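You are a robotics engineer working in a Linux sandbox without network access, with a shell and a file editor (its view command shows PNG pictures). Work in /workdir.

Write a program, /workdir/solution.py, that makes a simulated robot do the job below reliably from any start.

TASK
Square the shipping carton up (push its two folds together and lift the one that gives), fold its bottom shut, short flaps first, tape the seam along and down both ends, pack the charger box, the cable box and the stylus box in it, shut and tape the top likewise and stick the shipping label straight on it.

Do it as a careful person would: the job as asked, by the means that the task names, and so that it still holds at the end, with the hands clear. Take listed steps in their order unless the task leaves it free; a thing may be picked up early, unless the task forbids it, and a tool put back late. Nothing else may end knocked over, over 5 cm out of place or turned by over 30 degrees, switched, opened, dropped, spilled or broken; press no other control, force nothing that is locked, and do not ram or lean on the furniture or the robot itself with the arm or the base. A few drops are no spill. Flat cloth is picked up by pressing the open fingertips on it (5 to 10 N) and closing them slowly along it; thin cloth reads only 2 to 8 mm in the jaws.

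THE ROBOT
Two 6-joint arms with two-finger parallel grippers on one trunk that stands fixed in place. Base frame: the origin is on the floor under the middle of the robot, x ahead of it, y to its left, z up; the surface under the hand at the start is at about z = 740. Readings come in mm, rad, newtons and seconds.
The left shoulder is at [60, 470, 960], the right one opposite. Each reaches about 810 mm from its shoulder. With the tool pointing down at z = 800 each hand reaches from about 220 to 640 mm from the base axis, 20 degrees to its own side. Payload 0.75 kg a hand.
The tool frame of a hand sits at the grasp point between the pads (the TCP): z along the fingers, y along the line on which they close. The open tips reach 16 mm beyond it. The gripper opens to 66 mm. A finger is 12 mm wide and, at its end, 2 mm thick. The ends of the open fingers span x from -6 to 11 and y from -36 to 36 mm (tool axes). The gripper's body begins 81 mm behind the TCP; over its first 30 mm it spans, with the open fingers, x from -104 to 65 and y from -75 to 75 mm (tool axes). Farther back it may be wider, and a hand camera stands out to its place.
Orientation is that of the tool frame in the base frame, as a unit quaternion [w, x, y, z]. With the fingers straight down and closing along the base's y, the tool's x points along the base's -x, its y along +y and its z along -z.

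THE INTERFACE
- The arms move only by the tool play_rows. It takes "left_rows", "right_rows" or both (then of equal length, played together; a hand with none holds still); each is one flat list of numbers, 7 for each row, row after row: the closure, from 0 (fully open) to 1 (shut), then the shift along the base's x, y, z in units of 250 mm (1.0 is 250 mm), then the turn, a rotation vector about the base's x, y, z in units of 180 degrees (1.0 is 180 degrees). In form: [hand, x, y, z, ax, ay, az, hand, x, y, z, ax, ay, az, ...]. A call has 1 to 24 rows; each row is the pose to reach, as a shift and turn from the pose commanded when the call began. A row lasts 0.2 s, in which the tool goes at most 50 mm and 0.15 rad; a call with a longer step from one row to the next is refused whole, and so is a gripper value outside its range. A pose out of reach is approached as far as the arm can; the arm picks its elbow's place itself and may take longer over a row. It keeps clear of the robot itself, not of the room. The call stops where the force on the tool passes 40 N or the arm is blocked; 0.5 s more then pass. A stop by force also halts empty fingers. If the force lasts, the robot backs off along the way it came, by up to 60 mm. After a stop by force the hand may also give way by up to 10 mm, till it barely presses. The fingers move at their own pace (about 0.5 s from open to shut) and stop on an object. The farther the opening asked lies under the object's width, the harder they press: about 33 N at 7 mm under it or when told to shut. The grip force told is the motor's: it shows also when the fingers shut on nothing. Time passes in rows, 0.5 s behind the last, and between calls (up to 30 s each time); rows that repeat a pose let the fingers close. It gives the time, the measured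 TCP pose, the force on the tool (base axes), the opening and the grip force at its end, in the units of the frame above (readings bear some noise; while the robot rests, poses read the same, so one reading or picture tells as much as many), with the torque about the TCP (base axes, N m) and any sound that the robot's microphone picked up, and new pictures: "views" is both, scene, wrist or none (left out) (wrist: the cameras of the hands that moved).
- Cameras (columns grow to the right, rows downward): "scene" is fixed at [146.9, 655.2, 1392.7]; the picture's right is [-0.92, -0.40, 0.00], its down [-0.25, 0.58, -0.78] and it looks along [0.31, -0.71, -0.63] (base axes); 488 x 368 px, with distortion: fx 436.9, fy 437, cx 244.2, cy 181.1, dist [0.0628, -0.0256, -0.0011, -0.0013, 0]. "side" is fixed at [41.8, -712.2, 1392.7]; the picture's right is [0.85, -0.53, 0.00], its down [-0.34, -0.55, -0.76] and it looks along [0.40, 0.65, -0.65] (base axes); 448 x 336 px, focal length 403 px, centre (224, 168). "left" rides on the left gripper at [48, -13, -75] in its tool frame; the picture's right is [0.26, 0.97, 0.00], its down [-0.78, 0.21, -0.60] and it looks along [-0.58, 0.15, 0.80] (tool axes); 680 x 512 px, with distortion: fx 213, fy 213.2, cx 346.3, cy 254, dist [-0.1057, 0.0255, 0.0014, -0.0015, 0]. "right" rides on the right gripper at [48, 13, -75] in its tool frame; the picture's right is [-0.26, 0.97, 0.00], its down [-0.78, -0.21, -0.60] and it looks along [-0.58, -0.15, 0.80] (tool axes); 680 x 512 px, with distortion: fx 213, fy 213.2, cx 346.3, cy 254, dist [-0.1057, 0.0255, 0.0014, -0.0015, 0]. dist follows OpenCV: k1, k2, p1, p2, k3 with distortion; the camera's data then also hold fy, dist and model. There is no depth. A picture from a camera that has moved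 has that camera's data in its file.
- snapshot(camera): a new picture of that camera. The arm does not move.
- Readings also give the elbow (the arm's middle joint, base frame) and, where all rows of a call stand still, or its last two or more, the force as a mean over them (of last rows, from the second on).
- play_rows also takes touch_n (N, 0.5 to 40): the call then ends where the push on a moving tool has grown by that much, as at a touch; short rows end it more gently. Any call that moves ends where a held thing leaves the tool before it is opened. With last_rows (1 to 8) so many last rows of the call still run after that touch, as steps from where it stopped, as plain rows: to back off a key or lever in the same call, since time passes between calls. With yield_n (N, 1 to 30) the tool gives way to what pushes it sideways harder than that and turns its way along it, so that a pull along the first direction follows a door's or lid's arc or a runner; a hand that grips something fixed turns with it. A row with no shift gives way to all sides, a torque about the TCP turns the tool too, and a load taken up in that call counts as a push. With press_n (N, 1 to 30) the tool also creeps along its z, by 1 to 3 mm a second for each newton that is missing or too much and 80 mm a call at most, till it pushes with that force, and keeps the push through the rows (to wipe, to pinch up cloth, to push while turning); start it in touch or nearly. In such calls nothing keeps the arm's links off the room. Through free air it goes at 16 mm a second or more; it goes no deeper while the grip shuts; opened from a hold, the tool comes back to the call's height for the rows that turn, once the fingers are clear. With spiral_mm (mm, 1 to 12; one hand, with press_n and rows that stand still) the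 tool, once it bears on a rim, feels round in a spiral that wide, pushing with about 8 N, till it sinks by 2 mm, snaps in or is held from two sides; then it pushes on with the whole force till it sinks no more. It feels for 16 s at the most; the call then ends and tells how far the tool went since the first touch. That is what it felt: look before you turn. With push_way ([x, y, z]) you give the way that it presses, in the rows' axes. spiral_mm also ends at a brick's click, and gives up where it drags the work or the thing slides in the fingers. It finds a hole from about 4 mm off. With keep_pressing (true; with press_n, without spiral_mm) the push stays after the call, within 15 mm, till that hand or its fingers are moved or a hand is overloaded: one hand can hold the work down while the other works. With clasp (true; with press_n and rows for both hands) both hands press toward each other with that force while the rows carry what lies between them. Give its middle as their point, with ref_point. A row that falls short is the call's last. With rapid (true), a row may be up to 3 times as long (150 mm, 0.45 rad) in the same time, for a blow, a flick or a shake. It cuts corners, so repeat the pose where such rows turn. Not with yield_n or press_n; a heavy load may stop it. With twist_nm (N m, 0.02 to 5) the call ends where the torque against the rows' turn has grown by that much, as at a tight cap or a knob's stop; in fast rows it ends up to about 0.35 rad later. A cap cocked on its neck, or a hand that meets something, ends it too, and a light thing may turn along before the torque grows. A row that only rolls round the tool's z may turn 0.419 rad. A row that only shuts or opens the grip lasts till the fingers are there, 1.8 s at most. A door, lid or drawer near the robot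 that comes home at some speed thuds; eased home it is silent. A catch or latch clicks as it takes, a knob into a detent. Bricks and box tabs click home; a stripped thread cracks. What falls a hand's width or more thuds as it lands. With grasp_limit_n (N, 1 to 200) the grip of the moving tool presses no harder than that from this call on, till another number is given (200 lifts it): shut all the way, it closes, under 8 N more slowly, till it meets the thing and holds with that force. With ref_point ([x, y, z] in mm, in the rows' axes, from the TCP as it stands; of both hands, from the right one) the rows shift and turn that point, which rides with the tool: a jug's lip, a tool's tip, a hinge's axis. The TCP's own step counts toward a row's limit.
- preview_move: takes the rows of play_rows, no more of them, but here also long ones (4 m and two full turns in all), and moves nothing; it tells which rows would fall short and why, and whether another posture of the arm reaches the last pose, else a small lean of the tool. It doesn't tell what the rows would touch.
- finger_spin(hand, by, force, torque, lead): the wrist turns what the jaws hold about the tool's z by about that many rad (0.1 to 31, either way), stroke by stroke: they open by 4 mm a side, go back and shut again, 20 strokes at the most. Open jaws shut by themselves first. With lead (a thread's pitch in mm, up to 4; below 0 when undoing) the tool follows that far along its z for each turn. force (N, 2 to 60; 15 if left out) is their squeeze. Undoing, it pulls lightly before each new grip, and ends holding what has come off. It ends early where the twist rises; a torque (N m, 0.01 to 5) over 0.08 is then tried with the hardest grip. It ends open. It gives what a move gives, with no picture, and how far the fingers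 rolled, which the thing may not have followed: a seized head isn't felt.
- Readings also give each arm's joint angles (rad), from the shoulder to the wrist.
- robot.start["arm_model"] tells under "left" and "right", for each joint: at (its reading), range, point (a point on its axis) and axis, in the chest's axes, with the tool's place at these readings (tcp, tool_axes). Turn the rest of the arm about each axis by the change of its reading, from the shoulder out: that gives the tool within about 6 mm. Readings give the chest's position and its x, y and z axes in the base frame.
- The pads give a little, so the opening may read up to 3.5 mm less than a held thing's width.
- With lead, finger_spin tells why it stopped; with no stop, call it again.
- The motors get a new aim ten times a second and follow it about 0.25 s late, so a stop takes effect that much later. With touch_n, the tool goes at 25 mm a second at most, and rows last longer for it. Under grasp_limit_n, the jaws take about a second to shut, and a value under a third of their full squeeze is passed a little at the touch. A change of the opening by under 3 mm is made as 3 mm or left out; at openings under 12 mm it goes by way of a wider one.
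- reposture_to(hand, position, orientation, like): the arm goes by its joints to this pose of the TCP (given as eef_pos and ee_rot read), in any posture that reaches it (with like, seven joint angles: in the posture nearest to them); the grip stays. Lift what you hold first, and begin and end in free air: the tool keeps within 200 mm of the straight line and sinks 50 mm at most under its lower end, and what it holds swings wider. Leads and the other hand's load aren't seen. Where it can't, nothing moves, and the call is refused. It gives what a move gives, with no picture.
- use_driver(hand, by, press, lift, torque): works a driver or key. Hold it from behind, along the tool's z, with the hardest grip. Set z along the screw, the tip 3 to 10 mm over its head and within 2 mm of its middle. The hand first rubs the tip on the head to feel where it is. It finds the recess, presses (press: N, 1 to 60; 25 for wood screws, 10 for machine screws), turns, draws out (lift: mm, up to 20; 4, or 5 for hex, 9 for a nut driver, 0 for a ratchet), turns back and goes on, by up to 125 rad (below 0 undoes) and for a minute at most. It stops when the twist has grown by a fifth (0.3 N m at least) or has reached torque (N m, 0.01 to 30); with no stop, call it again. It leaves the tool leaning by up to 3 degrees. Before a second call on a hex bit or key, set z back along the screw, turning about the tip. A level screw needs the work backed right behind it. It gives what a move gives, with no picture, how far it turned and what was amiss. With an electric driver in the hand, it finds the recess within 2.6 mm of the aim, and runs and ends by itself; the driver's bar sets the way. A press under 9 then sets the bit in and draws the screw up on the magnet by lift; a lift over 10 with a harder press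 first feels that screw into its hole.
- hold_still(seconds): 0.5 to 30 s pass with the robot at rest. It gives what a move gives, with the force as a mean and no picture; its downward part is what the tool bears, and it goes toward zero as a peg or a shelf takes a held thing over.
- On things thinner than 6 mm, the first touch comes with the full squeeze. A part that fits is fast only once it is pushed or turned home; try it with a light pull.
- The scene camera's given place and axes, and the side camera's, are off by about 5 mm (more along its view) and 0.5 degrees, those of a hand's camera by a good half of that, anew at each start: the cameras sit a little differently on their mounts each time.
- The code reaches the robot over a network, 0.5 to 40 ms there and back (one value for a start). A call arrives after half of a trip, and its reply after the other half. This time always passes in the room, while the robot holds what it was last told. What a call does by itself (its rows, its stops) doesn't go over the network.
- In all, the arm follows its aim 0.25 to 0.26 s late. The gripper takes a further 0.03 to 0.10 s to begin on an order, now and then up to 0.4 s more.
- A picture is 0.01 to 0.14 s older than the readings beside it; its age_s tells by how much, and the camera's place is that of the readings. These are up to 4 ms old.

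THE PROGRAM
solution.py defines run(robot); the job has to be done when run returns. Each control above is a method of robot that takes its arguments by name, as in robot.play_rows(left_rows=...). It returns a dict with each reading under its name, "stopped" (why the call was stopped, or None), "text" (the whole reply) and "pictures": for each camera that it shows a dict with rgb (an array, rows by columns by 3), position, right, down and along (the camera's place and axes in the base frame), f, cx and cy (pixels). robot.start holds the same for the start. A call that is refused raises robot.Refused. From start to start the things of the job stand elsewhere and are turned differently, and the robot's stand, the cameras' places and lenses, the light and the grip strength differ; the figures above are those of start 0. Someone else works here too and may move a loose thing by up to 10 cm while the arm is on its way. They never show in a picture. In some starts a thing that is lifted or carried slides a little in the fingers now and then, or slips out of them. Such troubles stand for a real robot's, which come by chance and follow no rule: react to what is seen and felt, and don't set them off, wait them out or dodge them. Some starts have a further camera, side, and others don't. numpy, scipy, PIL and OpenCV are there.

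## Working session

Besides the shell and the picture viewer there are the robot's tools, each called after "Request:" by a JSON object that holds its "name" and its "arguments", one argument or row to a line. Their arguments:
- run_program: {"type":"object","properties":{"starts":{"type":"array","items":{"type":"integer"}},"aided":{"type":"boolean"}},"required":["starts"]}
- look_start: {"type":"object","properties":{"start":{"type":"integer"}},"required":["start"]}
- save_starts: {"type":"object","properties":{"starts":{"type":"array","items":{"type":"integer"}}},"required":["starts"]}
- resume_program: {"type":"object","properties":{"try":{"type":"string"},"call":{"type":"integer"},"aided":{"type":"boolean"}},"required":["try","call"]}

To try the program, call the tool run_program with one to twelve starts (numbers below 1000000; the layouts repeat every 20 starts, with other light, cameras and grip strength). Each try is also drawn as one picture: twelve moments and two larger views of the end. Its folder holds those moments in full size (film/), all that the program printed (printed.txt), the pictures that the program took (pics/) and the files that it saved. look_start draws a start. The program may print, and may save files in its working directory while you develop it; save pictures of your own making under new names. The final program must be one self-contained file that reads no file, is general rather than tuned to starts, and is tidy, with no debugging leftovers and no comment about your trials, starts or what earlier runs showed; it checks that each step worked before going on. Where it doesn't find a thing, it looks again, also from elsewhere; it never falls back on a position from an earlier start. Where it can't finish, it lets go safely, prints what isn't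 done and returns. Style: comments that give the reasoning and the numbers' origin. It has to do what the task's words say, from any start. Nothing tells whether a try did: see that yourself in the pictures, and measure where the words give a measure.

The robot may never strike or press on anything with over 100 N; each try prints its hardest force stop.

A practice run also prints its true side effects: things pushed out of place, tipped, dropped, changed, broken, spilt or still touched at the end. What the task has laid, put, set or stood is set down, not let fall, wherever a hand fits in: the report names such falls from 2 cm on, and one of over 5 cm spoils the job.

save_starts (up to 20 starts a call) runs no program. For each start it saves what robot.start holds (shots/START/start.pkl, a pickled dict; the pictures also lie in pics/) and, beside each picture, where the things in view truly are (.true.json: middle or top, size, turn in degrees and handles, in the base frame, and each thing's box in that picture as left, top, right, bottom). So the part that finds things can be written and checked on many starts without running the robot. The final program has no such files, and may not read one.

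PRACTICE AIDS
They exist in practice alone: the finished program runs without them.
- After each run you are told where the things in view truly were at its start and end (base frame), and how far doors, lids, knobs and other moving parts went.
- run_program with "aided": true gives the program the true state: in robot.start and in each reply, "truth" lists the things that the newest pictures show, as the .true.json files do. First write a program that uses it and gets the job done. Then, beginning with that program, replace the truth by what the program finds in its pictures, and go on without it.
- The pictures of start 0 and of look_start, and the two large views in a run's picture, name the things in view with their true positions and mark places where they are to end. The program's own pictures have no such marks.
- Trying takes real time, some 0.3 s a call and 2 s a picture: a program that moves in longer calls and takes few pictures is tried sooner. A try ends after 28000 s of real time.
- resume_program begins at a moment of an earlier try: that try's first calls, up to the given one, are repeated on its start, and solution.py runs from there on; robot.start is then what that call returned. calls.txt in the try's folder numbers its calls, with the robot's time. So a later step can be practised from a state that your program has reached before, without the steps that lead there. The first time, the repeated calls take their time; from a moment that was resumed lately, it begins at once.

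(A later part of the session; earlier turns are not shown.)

Request:
{"name": "run_program", "arguments": {
  "starts": [1,2,3,4,5,6,7,8,10],
  "aided": true
}}

```text
start 1: the program ran to its end; ended at 193 s after 87 calls; force stops 0; side effects: none; picture: runs/078_start1/film.png
truly, at the start (base frame, mm): shipping carton middle [321.0, -224.0, 742.0], turned -91.0 degrees; charger box middle [348.0, -23.0, 758.0], turned -114.0 degrees; shipping carton inside top [276.0, -223.0, 818.0], turned -91.0 degrees; cable box middle [455.0, 173.0, 752.0], turned 0.0 degrees; stylus box middle [251.0, 68.0, 751.0], turned -93.0 degrees; shipping label middle [526.0, 45.0, 815.0], turned -124.0 degrees; shipping carton back wall middle [317.0, -374.0, 751.0], turned to 178.0 degrees (shut 90.0, open 0.0); shipping carton back top flap middle [406.0, -376.0, 751.0], turned to 0.0 degrees (shut 90.0, open 0.0); shipping carton right wall middle [317.0, -410.0, 744.0], turned to 2.0 degrees (shut 90.0, open 0.0); shipping carton back bottom flap middle [229.0, -372.0, 751.0], turned to 0.0 degrees (shut 90.0, open 0.0); shipping carton right top flap middle [402.0, -411.0, 744.0], turned to -0.0 degrees (shut 90.0, open 0.0); shipping carton front top flap middle [410.0, -227.0, 742.0], turned to 0.0 degrees (shut 90.0, open 0.0); shipping carton left wall middle [322.0, -189.0, 748.0], turned to 2.0 degrees (shut 90.0, open 0.0); shipping carton right bottom flap middle [232.0, -407.0, 744.0], turned to -0.0 degrees (shut 90.0, open 0.0); shipping carton left top flap middle [407.0, -191.0, 748.0], turned to 0.0 degrees (shut 90.0, open 0.0); shipping carton front bottom flap middle [232.0, -222.0, 742.0], turned to 0.0 degrees (shut 90.0, open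 0.0)
truly, at the end (base frame, mm): shipping carton middle [321.0, -224.0, 742.0], turned -91.0 degrees; charger box middle [348.0, -23.0, 758.0], turned -114.0 degrees; shipping carton inside top [276.0, -223.0, 818.0], turned -91.0 degrees; cable box middle [455.0, 173.0, 752.0], turned 0.0 degrees; stylus box middle [251.0, 68.0, 751.0], turned -93.0 degrees; shipping label middle [526.0, 45.0, 815.0], turned -124.0 degrees; shipping carton back wall middle [317.0, -374.0, 751.0], turned to 178.0 degrees (shut 90.0, open 0.0); shipping carton right wall middle [317.0, -410.0, 744.0], turned to 2.0 degrees (shut 90.0, open 0.0); shipping carton back bottom flap middle [229.0, -372.0, 751.0], turned to 0.0 degrees (shut 90.0, open 0.0); shipping carton back top flap middle [406.0, -376.0, 751.0], turned to 0.0 degrees (shut 90.0, open 0.0); shipping carton right bottom flap middle [232.0, -407.0, 744.0], turned to -0.0 degrees (shut 90.0, open 0.0); shipping carton right top flap middle [402.0, -411.0, 744.0], turned to -0.0 degrees (shut 90.0, open 0.0); shipping carton front bottom flap middle [232.0, -222.0, 742.0], turned to 0.0 degrees (shut 90.0, open 0.0); shipping carton left wall middle [322.0, -189.0, 748.0], turned to 2.0 degrees (shut 90.0, open 0.0); shipping carton front top flap middle [410.0, -227.0, 742.0], turned to 0.0 degrees (shut 90.0, open 0.0); shipping carton left bottom flap middle [237.0, -187.0, 748.0], turned to 0.0 degrees (shut 90.0, open 0.0)
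truly, parts that move: shipping carton back wall turns from 90 (shut) to 0 (open) degrees: 178 at the start, 178 to 178 on the way, 178 at the end; shipping carton back top flap turns from 90 (shut) to 0 (open) degrees: 0 at the start, 0 to 0 on the way, 0 at the end; shipping carton right wall turns from 90 (shut) to 0 (open) degrees: 2 at the start, 2 to 2 on the way, 2 at the end; shipping carton back bottom flap turns from 90 (shut) to 0 (open) degrees: 0 at the start, 0 to 0 on the way, 0 at the end; shipping carton right top flap turns from 90 (shut) to 0 (open) degrees: -0 at the start, -0 to -0 on the way, -0 at the end; shipping carton front top flap turns from 90 (shut) to 0 (open) degrees: 0 at the start, 0 to 0 on the way, 0 at the end; shipping carton left wall turns from 90 (shut) to 0 (open) degrees: 2 at the start, 2 to 2 on the way, 2 at the end; shipping carton right bottom flap turns from 90 (shut) to 0 (open) degrees: -0 at the start, -0 to -0 on the way, -0 at the end

start 2: the program ran to its end; ended at 155 s after 64 calls; force stops 0; side effects: none; picture: runs/078_start2/film.png
truly, at the start (base frame, mm): shipping carton middle [378.0, -210.0, 742.0], turned -86.0 degrees; charger box middle [513.0, -29.0, 758.0], turned -168.0 degrees; shipping carton inside top [333.0, -214.0, 818.0], turned -86.0 degrees; cable box middle [337.0, 87.0, 752.0], turned 107.0 degrees; stylus box middle [270.0, 75.0, 751.0], turned -88.0 degrees; shipping label middle [485.0, 95.0, 815.0], turned -90.0 degrees; label feeder middle [511.0, 95.0, 777.0], turned -90.0 degrees; shipping carton front bottom flap middle [289.0, -217.0, 742.0], turned to 0.0 degrees (shut 90.0, open 0.0); shipping carton left bottom flap middle [291.0, -182.0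, 748.0], turned to 0.0 degrees (shut 90.0, open 0.0); shipping carton left wall middle [375.0, -175.0, 748.0], turned to 2.0 degrees (shut 90.0, open 0.0); shipping carton back bottom flap middle [300.0, -366.0, 751.0], turned to 0.0 degrees (shut 90.0, open 0.0); shipping carton back wall middle [389.0, -360.0, 751.0], turned to 178.0 degrees (shut 90.0, open 0.0); shipping carton right bottom flap middle [307.0, -401.0, 744.0], turned to -0.0 degrees (shut 90.0, open 0.0); shipping carton right wall middle [391.0, -395.0, 744.0], turned to 2.0 degrees (shut 90.0, open 0.0); shipping carton left top flap middle [460.0, -169.0, 748.0], turned to 0.0 degrees (shut 90.0, open 0.0); shipping carton front top flap middle [466.0, -204.0, 742.0], turned to 0.0 degrees (shut 90.0, open 0.0)
truly, at the end (base frame, mm): shipping carton middle [378.0, -210.0, 742.0], turned -86.0 degrees; charger box middle [513.0, -29.0, 758.0], turned -168.0 degrees; shipping carton inside top [333.0, -214.0, 818.0], turned -86.0 degrees; cable box middle [337.0, 87.0, 752.0], turned 107.0 degrees; stylus box middle [270.0, 75.0, 751.0], turned -88.0 degrees; shipping label middle [485.0, 95.0, 815.0], turned -90.0 degrees; shipping carton back bottom flap middle [300.0, -366.0, 751.0], turned to 0.0 degrees (shut 90.0, open 0.0); shipping carton right bottom flap middle [307.0, -401.0, 744.0], turned to -0.0 degrees (shut 90.0, open 0.0); shipping carton back wall middle [389.0, -360.0, 751.0], turned to 178.0 degrees (shut 90.0, open 0.0); shipping carton right wall middle [391.0, -395.0, 744.0], turned to 2.0 degrees (shut 90.0, open 0.0); shipping carton back top flap middle [477.0, -353.0, 751.0], turned to 0.0 degrees (shut 90.0, open 0.0); shipping carton right top flap middle [476.0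, -389.0, 744.0], turned to -0.0 degrees (shut 90.0, open 0.0); shipping carton front bottom flap middle [289.0, -217.0, 742.0], turned to 0.0 degrees (shut 90.0, open 0.0); red tape gun middle [399.0, -586.0, 769.0], turned 10.0 degrees; shipping carton left bottom flap middle [291.0, -182.0, 748.0], turned to 0.0 degrees (shut 90.0, open 0.0); shipping carton left wall middle [375.0, -175.0, 748.0], turned to 2.0 degrees (shut 90.0, open 0.0)
truly, parts that move: shipping carton front bottom flap turns from 90 (shut) to 0 (open) degrees: 0 at the start, 0 to 0 on the way, 0 at the end; shipping carton left bottom flap turns from 90 (shut) to 0 (open) degrees: 0 at the start, 0 to 0 on the way, 0 at the end; shipping carton left wall turns from 90 (shut) to 0 (open) degrees: 2 at the start, 2 to 2 on the way, 2 at the end; shipping carton back bottom flap turns from 90 (shut) to 0 (open) degrees: 0 at the start, 0 to 0 on the way, 0 at the end; shipping carton back wall turns from 90 (shut) to 0 (open) degrees: 178 at the start, 178 to 178 on the way, 178 at the end; shipping carton right bottom flap turns from 90 (shut) to 0 (open) degrees: -0 at the start, -0 to -0 on the way, -0 at the end; shipping carton right wall turns from 90 (shut) to 0 (open) degrees: 2 at the start, 2 to 2 on the way, 2 at the end; shipping carton left top flap turns from 90 (shut) to 0 (open) degrees: 0 at the start, 0 to 0 on the way, 0 at the end

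start 3: the program ran to its end; ended at 151 s after 72 calls; force stops 0; side effects: none; picture: runs/078_start3/film.png
truly, at the start (base frame, mm): charger box middle [494.0, -3.0, 758.0], turned -95.0 degrees; shipping carton inside top [410.0, -166.0, 818.0], turned -109.0 degrees; cable box middle [555.0, 233.0, 752.0], turned 54.0 degrees; stylus box middle [392.0, 132.0, 751.0], turned -102.0 degrees; shipping label middle [624.0, 64.0, 815.0], turned -88.0 degrees; shipping carton left bottom flap middle [383.0, -120.0, 748.0], turned to 0.0 degrees (shut 90.0, open 0.0); shipping carton front bottom flap middle [368.0, -152.0, 742.0], turned to 0.0 degrees (shut 90.0, open 0.0); shipping carton back bottom flap middle [320.0, -294.0, 751.0], turned to 0.0 degrees (shut 90.0, open 0.0); shipping carton left wall middle [463.0, -147.0, 748.0], turned to 2.0 degrees (shut 90.0, open 0.0); shipping carton right bottom flap middle [313.0, -329.0, 744.0], turned to -0.0 degrees (shut 90.0, open 0.0); shipping carton back wall middle [404.0, -322.0, 751.0], turned to 178.0 degrees (shut 90.0, open 0.0); shipping carton right wall middle [393.0, -356.0, 744.0], turned to 2.0 degrees (shut 90.0, open 0.0); shipping carton left top flap middle [544.0, -174.0, 748.0], turned to 0.0 degrees (shut 90.0, open 0.0); shipping carton front top flap middle [536.0, -209.0, 742.0], turned to 0.0 degrees (shut 90.0, open 0.0); shipping carton back top flap middle [489.0, -351.0, 751.0], turned to 0.0 degrees (shut 90.0, open 0.0); shipping carton right top flap middle [474.0, -383.0, 744.0], turned to -0.0 degrees (shut 90.0, open 0.0)
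truly, at the end (base frame, mm): shipping carton middle [452.0, -180.0, 742.0], turned -109.0 degrees; charger box middle [494.0, -3.0, 758.0], turned -95.0 degrees; shipping carton inside top [410.0, -166.0, 818.0], turned -109.0 degrees; cable box middle [555.0, 233.0, 752.0], turned 54.0 degrees; stylus box middle [392.0, 132.0, 751.0], turned -102.0 degrees; shipping label middle [624.0, 64.0, 815.0], turned -88.0 degrees; shipping carton right bottom flap middle [313.0, -329.0, 744.0], turned to -0.0 degrees (shut 90.0, open 0.0); shipping carton back bottom flap middle [320.0, -294.0, 751.0], turned to 0.0 degrees (shut 90.0, open 0.0); shipping carton right wall middle [393.0, -356.0, 744.0], turned to 2.0 degrees (shut 90.0, open 0.0); shipping carton back wall middle [404.0, -322.0, 751.0], turned to 178.0 degrees (shut 90.0, open 0.0); shipping carton right top flap middle [474.0, -383.0, 744.0], turned to -0.0 degrees (shut 90.0, open 0.0); shipping carton back top flap middle [489.0, -351.0, 751.0], turned to 0.0 degrees (shut 90.0, open 0.0); shipping carton front bottom flap middle [368.0, -152.0, 742.0], turned to 0.0 degrees (shut 90.0, open 0.0)
truly, parts that move: shipping carton left bottom flap turns from 90 (shut) to 0 (open) degrees: 0 at the start, 0 to 0 on the way, 0 at the end; shipping carton front bottom flap turns from 90 (shut) to 0 (open) degrees: 0 at the start, 0 to 0 on the way, 0 at the end; shipping carton back bottom flap turns from 90 (shut) to 0 (open) degrees: 0 at the start, 0 to 0 on the way, 0 at the end; shipping carton left wall turns from 90 (shut) to 0 (open) degrees: 2 at the start, 2 to 2 on the way, 2 at the end; shipping carton right bottom flap turns from 90 (shut) to 0 (open) degrees: -0 at the start, -0 to -0 on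 the way, -0 at the end; shipping carton back wall turns from 90 (shut) to 0 (open) degrees: 178 at the start, 178 to 178 on the way, 178 at the end; shipping carton right wall turns from 90 (shut) to 0 (open) degrees: 2 at the start, 2 to 2 on the way, 2 at the end; shipping carton left top flap turns from 90 (shut) to 0 (open) degrees: 0 at the start, 0 to 0 on the way, 0 at the end

start 4: the program ran to its end; ended at 172 s after 74 calls; force stops 0; side effects: none; picture: runs/078_start4/film.png
truly, at the start (base frame, mm): shipping carton middle [375.0, -175.0, 742.0], turned -90.0 degrees; charger box middle [357.0, 4.0, 758.0], turned -106.0 degrees; shipping carton inside top [330.0, -175.0, 818.0], turned -90.0 degrees; cable box middle [392.0, 135.0, 752.0], turned 107.0 degrees; stylus box middle [252.0, 113.0, 751.0], turned -85.0 degrees; shipping label middle [485.0, 95.0, 815.0], turned -90.0 degrees; shipping carton back wall middle [375.0, -325.0, 751.0], turned to 178.0 degrees (shut 90.0, open 0.0); shipping carton back top flap middle [464.0, -325.0, 751.0], turned to 0.0 degrees (shut 90.0, open 0.0); shipping carton right wall middle [375.0, -360.0, 744.0], turned to 2.0 degrees (shut 90.0, open 0.0); shipping carton right top flap middle [460.0, -360.0, 744.0], turned to -0.0 degrees (shut 90.0, open 0.0); label feeder middle [511.0, 95.0, 777.0], turned -90.0 degrees; shipping carton back bottom flap middle [286.0, -325.0, 751.0], turned to 0.0 degrees (shut 90.0, open 0.0); shipping carton front top flap middle [464.0, -175.0, 742.0], turned to 0.0 degrees (shut 90.0, open 0.0); shipping carton left wall middle [375.0, -140.0, 748.0], turned to 2.0 degrees (shut 90.0, open 0.0); shipping carton right bottom flap middle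 [290.0, -360.0, 744.0], turned to -0.0 degrees (shut 90.0, open 0.0); shipping carton left top flap middle [460.0, -140.0, 748.0], turned to 0.0 degrees (shut 90.0, open 0.0)
truly, at the end (base frame, mm): shipping carton middle [375.0, -175.0, 742.0], turned -90.0 degrees; charger box middle [357.0, 4.0, 758.0], turned -106.0 degrees; shipping carton inside top [330.0, -175.0, 818.0], turned -90.0 degrees; cable box middle [392.0, 135.0, 752.0], turned 107.0 degrees; stylus box middle [252.0, 113.0, 751.0], turned -85.0 degrees; shipping label middle [485.0, 95.0, 815.0], turned -90.0 degrees; shipping carton back bottom flap middle [286.0, -325.0, 751.0], turned to 0.0 degrees (shut 90.0, open 0.0); shipping carton right bottom flap middle [290.0, -360.0, 744.0], turned to -0.0 degrees (shut 90.0, open 0.0); shipping carton back wall middle [375.0, -325.0, 751.0], turned to 178.0 degrees (shut 90.0, open 0.0); shipping carton right wall middle [375.0, -360.0, 744.0], turned to 2.0 degrees (shut 90.0, open 0.0); shipping carton back top flap middle [464.0, -325.0, 751.0], turned to 0.0 degrees (shut 90.0, open 0.0); shipping carton right top flap middle [460.0, -360.0, 744.0], turned to -0.0 degrees (shut 90.0, open 0.0); red tape gun middle [399.0, -586.0, 769.0], turned 10.0 degrees; shipping carton front bottom flap middle [286.0, -175.0, 742.0], turned to 0.0 degrees (shut 90.0, open 0.0); shipping carton left bottom flap middle [290.0, -140.0, 748.0], turned to 0.0 degrees (shut 90.0, open 0.0); shipping carton left wall middle [375.0, -140.0, 748.0], turned to 2.0 degrees (shut 90.0, open 0.0)
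truly, parts that move: shipping carton back wall turns from 90 (shut) to 0 (open) degrees: 178 at the start, 178 to 178 on the way, 178 at the end; shipping carton back top flap turns from 90 (shut) to 0 (open) degrees: 0 at the start, 0 to 0 on the way, 0 at the end; shipping carton right wall turns from 90 (shut) to 0 (open) degrees: 2 at the start, 2 to 2 on the way, 2 at the end; shipping carton right top flap turns from 90 (shut) to 0 (open) degrees: -0 at the start, -0 to -0 on the way, -0 at the end; shipping carton back bottom flap turns from 90 (shut) to 0 (open) degrees: 0 at the start, 0 to 0 on the way, 0 at the end; shipping carton front top flap turns from 90 (shut) to 0 (open) degrees: 0 at the start, 0 to 0 on the way, 0 at the end; shipping carton left wall turns from 90 (shut) to 0 (open) degrees: 2 at the start, 2 to 2 on the way, 2 at the end; shipping carton right bottom flap turns from 90 (shut) to 0 (open) degrees: -0 at the start, -0 to -0 on the way, -0 at the end

start 5: the program ran to its end; ended at 150 s after 71 calls; force stops 0; side effects: none; picture: runs/078_start5/film.png
truly, at the start (base frame, mm): shipping carton middle [434.0, -181.0, 742.0], turned -67.0 degrees; charger box middle [431.0, 33.0, 758.0], turned 176.0 degrees; shipping carton inside top [393.0, -198.0, 818.0], turned -67.0 degrees; cable box middle [444.0, 169.0, 752.0], turned 11.0 degrees; stylus box middle [314.0, 58.0, 751.0], turned -107.0 degrees; shipping label middle [597.0, 64.0, 815.0], turned -62.0 degrees; shipping carton left wall middle [420.0, -148.0, 748.0], turned to 2.0 degrees (shut 90.0, open 0.0); shipping carton left bottom flap middle [342.0, -181.0, 748.0], turned to 0.0 degrees (shut 90.0, open 0.0); shipping carton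 front bottom flap middle [352.0, -215.0, 742.0], turned to 0.0 degrees (shut 90.0, open 0.0); shipping carton left top flap middle [499.0, -115.0, 748.0], turned to 0.0 degrees (shut 90.0, open 0.0); shipping carton back bottom flap middle [410.0, -353.0, 751.0], turned to 0.0 degrees (shut 90.0, open 0.0); label feeder middle [620.0, 77.0, 777.0], turned -62.0 degrees; shipping carton back wall middle [492.0, -319.0, 751.0], turned to 178.0 degrees (shut 90.0, open 0.0); shipping carton front top flap middle [516.0, -146.0, 742.0], turned to 0.0 degrees (shut 90.0, open 0.0); shipping carton back top flap middle [574.0, -284.0, 751.0], turned to 0.0 degrees (shut 90.0, open 0.0); red tape gun middle [422.0, -557.0, 769.0], turned 7.0 degrees
truly, at the end (base frame, mm): shipping carton middle [434.0, -181.0, 742.0], turned -67.0 degrees; charger box middle [431.0, 33.0, 758.0], turned 176.0 degrees; shipping carton inside top [393.0, -198.0, 818.0], turned -67.0 degrees; cable box middle [444.0, 169.0, 752.0], turned 11.0 degrees; stylus box middle [314.0, 58.0, 751.0], turned -107.0 degrees; shipping label middle [597.0, 64.0, 815.0], turned -62.0 degrees; shipping carton back bottom flap middle [410.0, -353.0, 751.0], turned to 0.0 degrees (shut 90.0, open 0.0); red tape gun middle [422.0, -557.0, 769.0], turned 7.0 degrees; shipping carton front bottom flap middle [352.0, -215.0, 742.0], turned to 0.0 degrees (shut 90.0, open 0.0); shipping carton back wall middle [492.0, -319.0, 751.0], turned to 178.0 degrees (shut 90.0, open 0.0); shipping carton left bottom flap middle [342.0, -181.0, 748.0], turned to 0.0 degrees (shut 90.0, open 0.0); shipping carton left wall middle [420.0, -148.0, 748.0], turned to 2.0 degrees (shut 90.0, open 0.0)
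truly, parts that move: shipping carton left wall turns from 90 (shut) to 0 (open) degrees: 2 at the start, 2 to 2 on the way, 2 at the end; shipping carton left bottom flap turns from 90 (shut) to 0 (open) degrees: 0 at the start, 0 to 0 on the way, 0 at the end; shipping carton front bottom flap turns from 90 (shut) to 0 (open) degrees: 0 at the start, 0 to 0 on the way, 0 at the end; shipping carton left top flap turns from 90 (shut) to 0 (open) degrees: 0 at the start, 0 to 0 on the way, 0 at the end; shipping carton back bottom flap turns from 90 (shut) to 0 (open) degrees: 0 at the start, 0 to 0 on the way, 0 at the end; shipping carton back wall turns from 90 (shut) to 0 (open) degrees: 178 at the start, 178 to 178 on the way, 178 at the end; shipping carton front top flap turns from 90 (shut) to 0 (open) degrees: 0 at the start, 0 to 0 on the way, 0 at the end; shipping carton back top flap turns from 90 (shut) to 0 (open) degrees: 0 at the start, 0 to 0 on the way, 0 at the end

start 6: the program ran to its end; ended at 133 s after 63 calls; force stops 0; side effects: none; picture: runs/078_start6/film.png
truly, at the start (base frame, mm): charger box middle [461.0, -119.0, 758.0], turned -162.0 degrees; shipping carton inside top [430.0, -275.0, 818.0], turned -90.0 degrees; cable box middle [495.0, 139.0, 752.0], turned 20.0 degrees; stylus box middle [425.0, 32.0, 751.0], turned 161.0 degrees; shipping label middle [585.0, -5.0, 815.0], turned -90.0 degrees; shipping carton front bottom flap middle [386.0, -275.0, 742.0], turned to 0.0 degrees (shut 90.0, open 0.0); shipping carton left bottom flap middle [390.0, -240.0, 748.0], turned to 0.0 degrees (shut 90.0, open 0.0); shipping carton back bottom flap middle [386.0, -425.0, 751.0], turned to 0.0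 degrees (shut 90.0, open 0.0); shipping carton left wall middle [475.0, -240.0, 748.0], turned to 2.0 degrees (shut 90.0, open 0.0); shipping carton back wall middle [475.0, -425.0, 751.0], turned to 178.0 degrees (shut 90.0, open 0.0); shipping carton left top flap middle [560.0, -240.0, 748.0], turned to 0.0 degrees (shut 90.0, open 0.0); shipping carton front top flap middle [564.0, -275.0, 742.0], turned to 0.0 degrees (shut 90.0, open 0.0); shipping carton back top flap middle [564.0, -425.0, 751.0], turned to 0.0 degrees (shut 90.0, open 0.0); label feeder middle [611.0, -5.0, 777.0], turned -90.0 degrees; red tape gun middle [499.0, -686.0, 769.0], turned 10.0 degrees
truly, at the end (base frame, mm): shipping carton middle [475.0, -275.0, 742.0], turned -90.0 degrees; charger box middle [461.0, -119.0, 758.0], turned -162.0 degrees; shipping carton inside top [430.0, -275.0, 818.0], turned -90.0 degrees; cable box middle [495.0, 139.0, 752.0], turned 20.0 degrees; stylus box middle [425.0, 32.0, 751.0], turned 161.0 degrees; shipping label middle [585.0, -5.0, 815.0], turned -90.0 degrees; shipping carton back bottom flap middle [386.0, -425.0, 751.0], turned to 0.0 degrees (shut 90.0, open 0.0); shipping carton front bottom flap middle [386.0, -275.0, 742.0], turned to 0.0 degrees (shut 90.0, open 0.0); shipping carton left bottom flap middle [390.0, -240.0, 748.0], turned to 0.0 degrees (shut 90.0, open 0.0); shipping carton back wall middle [475.0, -425.0, 751.0], turned to 178.0 degrees (shut 90.0, open 0.0); shipping carton left wall middle [475.0, -240.0, 748.0], turned to 2.0 degrees (shut 90.0, open 0.0); shipping carton back top flap middle [564.0, -425.0, 751.0], turned to 0.0 degrees (shut 90.0, open 0.0)
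truly, parts that move: shipping carton front bottom flap turns from 90 (shut) to 0 (open) degrees: 0 at the start, 0 to 0 on the way, 0 at the end; shipping carton left bottom flap turns from 90 (shut) to 0 (open) degrees: 0 at the start, 0 to 0 on the way, 0 at the end; shipping carton back bottom flap turns from 90 (shut) to 0 (open) degrees: 0 at the start, 0 to 0 on the way, 0 at the end; shipping carton left wall turns from 90 (shut) to 0 (open) degrees: 2 at the start, 2 to 2 on the way, 2 at the end; shipping carton back wall turns from 90 (shut) to 0 (open) degrees: 178 at the start, 178 to 178 on the way, 178 at the end; shipping carton left top flap turns from 90 (shut) to 0 (open) degrees: 0 at the start, 0 to 0 on the way, 0 at the end; shipping carton front top flap turns from 90 (shut) to 0 (open) degrees: 0 at the start, 0 to 0 on the way, 0 at the end; shipping carton back top flap turns from 90 (shut) to 0 (open) degrees: 0 at the start, 0 to 0 on the way, 0 at the end

start 7: the program ran to its end; ended at 149 s after 64 calls; force stops 0; side effects: none; picture: runs/078_start7/film.png
truly, at the start (base frame, mm): shipping carton middle [408.0, -272.0, 742.0], turned -75.0 degrees; charger box middle [394.0, -89.0, 758.0], turned -90.0 degrees; shipping carton inside top [364.0, -283.0, 818.0], turned -75.0 degrees; cable box middle [328.0, 116.0, 752.0], turned 4.0 degrees; stylus box middle [291.0, 17.0, 751.0], turned -175.0 degrees; shipping label middle [488.0, -12.0, 815.0], turned -98.0 degrees; shipping carton back wall middle [446.0, -416.0, 751.0], turned to 178.0 degrees (shut 90.0, open 0.0); shipping carton back top flap middle [532.0, -394.0, 751.0], turned to 0.0 degrees (shut 90.0, open 0.0); shipping carton back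 bottom flap middle [360.0, -439.0, 751.0], turned to 0.0 degrees (shut 90.0, open 0.0); shipping carton left wall middle [398.0, -238.0, 748.0], turned to 2.0 degrees (shut 90.0, open 0.0); shipping carton front top flap middle [493.0, -249.0, 742.0], turned to 0.0 degrees (shut 90.0, open 0.0); shipping carton front bottom flap middle [322.0, -295.0, 742.0], turned to 0.0 degrees (shut 90.0, open 0.0); label feeder middle [514.0, -15.0, 777.0], turned -98.0 degrees; shipping carton left top flap middle [481.0, -216.0, 748.0], turned to 0.0 degrees (shut 90.0, open 0.0); shipping carton left bottom flap middle [316.0, -260.0, 748.0], turned to 0.0 degrees (shut 90.0, open 0.0); red tape gun middle [422.0, -658.0, 769.0], turned -8.0 degrees
truly, at the end (base frame, mm): shipping carton middle [408.0, -272.0, 742.0], turned -75.0 degrees; charger box middle [394.0, -89.0, 758.0], turned -90.0 degrees; shipping carton inside top [364.0, -283.0, 818.0], turned -75.0 degrees; cable box middle [328.0, 116.0, 752.0], turned 4.0 degrees; stylus box middle [291.0, 17.0, 751.0], turned -175.0 degrees; shipping label middle [488.0, -12.0, 815.0], turned -98.0 degrees; shipping carton back bottom flap middle [360.0, -439.0, 751.0], turned to 0.0 degrees (shut 90.0, open 0.0); shipping carton front bottom flap middle [322.0, -295.0, 742.0], turned to 0.0 degrees (shut 90.0, open 0.0); shipping carton left bottom flap middle [316.0, -260.0, 748.0], turned to 0.0 degrees (shut 90.0, open 0.0); shipping carton back wall middle [446.0, -416.0, 751.0], turned to 178.0 degrees (shut 90.0, open 0.0); shipping carton left wall middle [398.0, -238.0, 748.0], turned to 2.0 degrees (shut 90.0, open 0.0); shipping carton back top flap middle [532.0, -394.0, 751.0], turned to 0.0 degrees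 (shut 90.0, open 0.0); shipping carton front top flap middle [493.0, -249.0, 742.0], turned to 0.0 degrees (shut 90.0, open 0.0); shipping carton left top flap middle [481.0, -216.0, 748.0], turned to 0.0 degrees (shut 90.0, open 0.0)
truly, parts that move: shipping carton back wall turns from 90 (shut) to 0 (open) degrees: 178 at the start, 178 to 178 on the way, 178 at the end; shipping carton back top flap turns from 90 (shut) to 0 (open) degrees: 0 at the start, 0 to 0 on the way, 0 at the end; shipping carton back bottom flap turns from 90 (shut) to 0 (open) degrees: 0 at the start, 0 to 0 on the way, 0 at the end; shipping carton left wall turns from 90 (shut) to 0 (open) degrees: 2 at the start, 2 to 2 on the way, 2 at the end; shipping carton front top flap turns from 90 (shut) to 0 (open) degrees: 0 at the start, 0 to 0 on the way, 0 at the end; shipping carton front bottom flap turns from 90 (shut) to 0 (open) degrees: 0 at the start, 0 to 0 on the way, 0 at the end; shipping carton left top flap turns from 90 (shut) to 0 (open) degrees: 0 at the start, 0 to 0 on the way, 0 at the end; shipping carton left bottom flap turns from 90 (shut) to 0 (open) degrees: 0 at the start, 0 to 0 on the way, 0 at the end

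start 8: the program ran to its end; ended at 186 s after 82 calls; force stops 0; side effects: none; picture: runs/078_start8/film.png
truly, at the start (base frame, mm): shipping carton middle [317.0, -161.0, 742.0], turned -65.0 degrees; charger box middle [313.0, 25.0, 758.0], turned -87.0 degrees; shipping carton inside top [277.0, -180.0, 818.0], turned -65.0 degrees; cable box middle [230.0, 209.0, 752.0], turned -72.0 degrees; stylus box middle [270.0, 110.0, 751.0], turned 10.0 degrees; shipping label middle [470.0, 54.0, 815.0], turned -70.0 degrees; shipping carton back top flap middle [461.0, -260.0, 751.0], turned to 0.0 degrees (shut 90.0, open 0.0); shipping carton back wall middle [380.0, -297.0, 751.0], turned to 178.0 degrees (shut 90.0, open 0.0); leaflet middle [633.0, -243.0, 873.0], turned -88.0 degrees; shipping carton front top flap middle [398.0, -124.0, 742.0], turned to 0.0 degrees (shut 90.0, open 0.0); shipping carton back bottom flap middle [299.0, -335.0, 751.0], turned to 0.0 degrees (shut 90.0, open 0.0); shipping carton left top flap middle [380.0, -94.0, 748.0], turned to 0.0 degrees (shut 90.0, open 0.0); shipping carton left wall middle [303.0, -129.0, 748.0], turned to 2.0 degrees (shut 90.0, open 0.0); shipping carton front bottom flap middle [237.0, -199.0, 742.0], turned to 0.0 degrees (shut 90.0, open 0.0); shipping carton left bottom flap middle [225.0, -165.0, 748.0], turned to 0.0 degrees (shut 90.0, open 0.0); label feeder middle [494.0, 63.0, 777.0], turned -70.0 degrees
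truly, at the end (base frame, mm): shipping carton middle [317.0, -161.0, 742.0], turned -65.0 degrees; charger box middle [313.0, 25.0, 758.0], turned -87.0 degrees; shipping carton inside top [277.0, -180.0, 818.0], turned -65.0 degrees; cable box middle [230.0, 209.0, 752.0], turned -72.0 degrees; stylus box middle [270.0, 110.0, 751.0], turned 10.0 degrees; shipping label middle [470.0, 54.0, 815.0], turned -70.0 degrees; shipping carton back bottom flap middle [299.0, -335.0, 751.0], turned to 0.0 degrees (shut 90.0, open 0.0); shipping carton back wall middle [380.0, -297.0, 751.0], turned to 178.0 degrees (shut 90.0, open 0.0); red tape gun middle [350.0, -584.0, 769.0], turned 32.0 degrees; shipping carton back top flap middle [461.0, -260.0, 751.0], turned to 0.0 degrees (shut 90.0, open 0.0); shipping carton front bottom flap middle [237.0, -199.0, 742.0], turned to 0.0 degrees (shut 90.0, open 0.0); shipping carton left bottom flap middle [225.0, -165.0, 748.0], turned to 0.0 degrees (shut 90.0, open 0.0); shipping carton left wall middle [303.0, -129.0, 748.0], turned to 2.0 degrees (shut 90.0, open 0.0); leaflet middle [633.0, -243.0, 873.0], turned -88.0 degrees
truly, parts that move: shipping carton back top flap turns from 90 (shut) to 0 (open) degrees: 0 at the start, 0 to 0 on the way, 0 at the end; shipping carton back wall turns from 90 (shut) to 0 (open) degrees: 178 at the start, 178 to 178 on the way, 178 at the end; shipping carton front top flap turns from 90 (shut) to 0 (open) degrees: 0 at the start, 0 to 0 on the way, 0 at the end; shipping carton back bottom flap turns from 90 (shut) to 0 (open) degrees: 0 at the start, 0 to 0 on the way, 0 at the end; shipping carton left top flap turns from 90 (shut) to 0 (open) degrees: 0 at the start, 0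 to 0 on the way, 0 at the end; shipping carton left wall turns from 90 (shut) to 0 (open) degrees: 2 at the start, 2 to 2 on the way, 2 at the end; shipping carton front bottom flap turns from 90 (shut) to 0 (open) degrees: 0 at the start, 0 to 0 on the way, 0 at the end; shipping carton left bottom flap turns from 90 (shut) to 0 (open) degrees: 0 at the start, 0 to 0 on the way, 0 at the end

start 10: the program ran to its end; ended at 166 s after 73 calls; force stops 0; side effects: none; picture: runs/078_start10/film.png
truly, at the start (base frame, mm): shipping carton middle [421.0, -165.0, 742.0], turned -53.0 degrees; charger box middle [355.0, 132.0, 758.0], turned 119.0 degrees; shipping carton inside top [385.0, -191.0, 818.0], turned -53.0 degrees; cable box middle [607.0, -70.0, 752.0], turned -26.0 degrees; stylus box middle [340.0, 28.0, 751.0], turned -165.0 degrees; shipping label middle [562.0, 55.0, 815.0], turned -85.0 degrees; shipping carton front bottom flap middle [350.0, -217.0, 742.0], turned to 0.0 degrees (shut 90.0, open 0.0); shipping carton left bottom flap middle [332.0, -187.0, 748.0], turned to 0.0 degrees (shut 90.0, open 0.0); shipping carton left wall middle [400.0, -136.0, 748.0], turned to 2.0 degrees (shut 90.0, open 0.0); shipping carton back bottom flap middle [439.0, -338.0, 751.0], turned to 0.0 degrees (shut 90.0, open 0.0); shipping carton back wall middle [510.0, -285.0, 751.0], turned to 178.0 degrees (shut 90.0, open 0.0); shipping carton left top flap middle [468.0, -86.0, 748.0], turned to 0.0 degrees (shut 90.0, open 0.0); shipping carton front top flap middle [492.0, -112.0, 742.0], turned to 0.0 degrees (shut 90.0, open 0.0); shipping carton back top flap middle [582.0, -232.0, 751.0], turned to 0.0 degrees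 (shut 90.0, open 0.0); label feeder middle [587.0, 57.0, 777.0], turned -85.0 degrees; leaflet middle [782.0, -228.0, 873.0], turned -91.0 degrees
truly, at the end (base frame, mm): shipping carton middle [421.0, -165.0, 742.0], turned -53.0 degrees; charger box middle [355.0, 132.0, 758.0], turned 119.0 degrees; shipping carton inside top [385.0, -191.0, 818.0], turned -53.0 degrees; cable box middle [607.0, -70.0, 752.0], turned -26.0 degrees; stylus box middle [340.0, 28.0, 751.0], turned -165.0 degrees; shipping label middle [562.0, 55.0, 815.0], turned -85.0 degrees; shipping carton back bottom flap middle [439.0, -338.0, 751.0], turned to 0.0 degrees (shut 90.0, open 0.0); shipping carton front bottom flap middle [350.0, -217.0, 742.0], turned to 0.0 degrees (shut 90.0, open 0.0); shipping carton left bottom flap middle [332.0, -187.0, 748.0], turned to 0.0 degrees (shut 90.0, open 0.0); shipping carton back wall middle [510.0, -285.0, 751.0], turned to 178.0 degrees (shut 90.0, open 0.0); shipping carton left wall middle [400.0, -136.0, 748.0], turned to 2.0 degrees (shut 90.0, open 0.0)
truly, parts that move: shipping carton front bottom flap turns from 90 (shut) to 0 (open) degrees: 0 at the start, 0 to 0 on the way, 0 at the end; shipping carton left bottom flap turns from 90 (shut) to 0 (open) degrees: 0 at the start, 0 to 0 on the way, 0 at the end; shipping carton left wall turns from 90 (shut) to 0 (open) degrees: 2 at the start, 2 to 2 on the way, 2 at the end; shipping carton back bottom flap turns from 90 (shut) to 0 (open) degrees: 0 at the start, 0 to 0 on the way, 0 at the end; shipping carton back wall turns from 90 (shut) to 0 (open) degrees: 178 at the start, 178 to 178 on the way, 178 at the end; shipping carton left top flap turns from 90 (shut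) to 0 (open) degrees: 0 at the start, 0 to 0 on the way, 0 at the end; shipping carton front top flap turns from 90 (shut) to 0 (open) degrees: 0 at the start, 0 to 0 on the way, 0 at the end; shipping carton back top flap turns from 90 (shut) to 0 (open) degrees: 0 at the start, 0 to 0 on the way, 0 at the end
```

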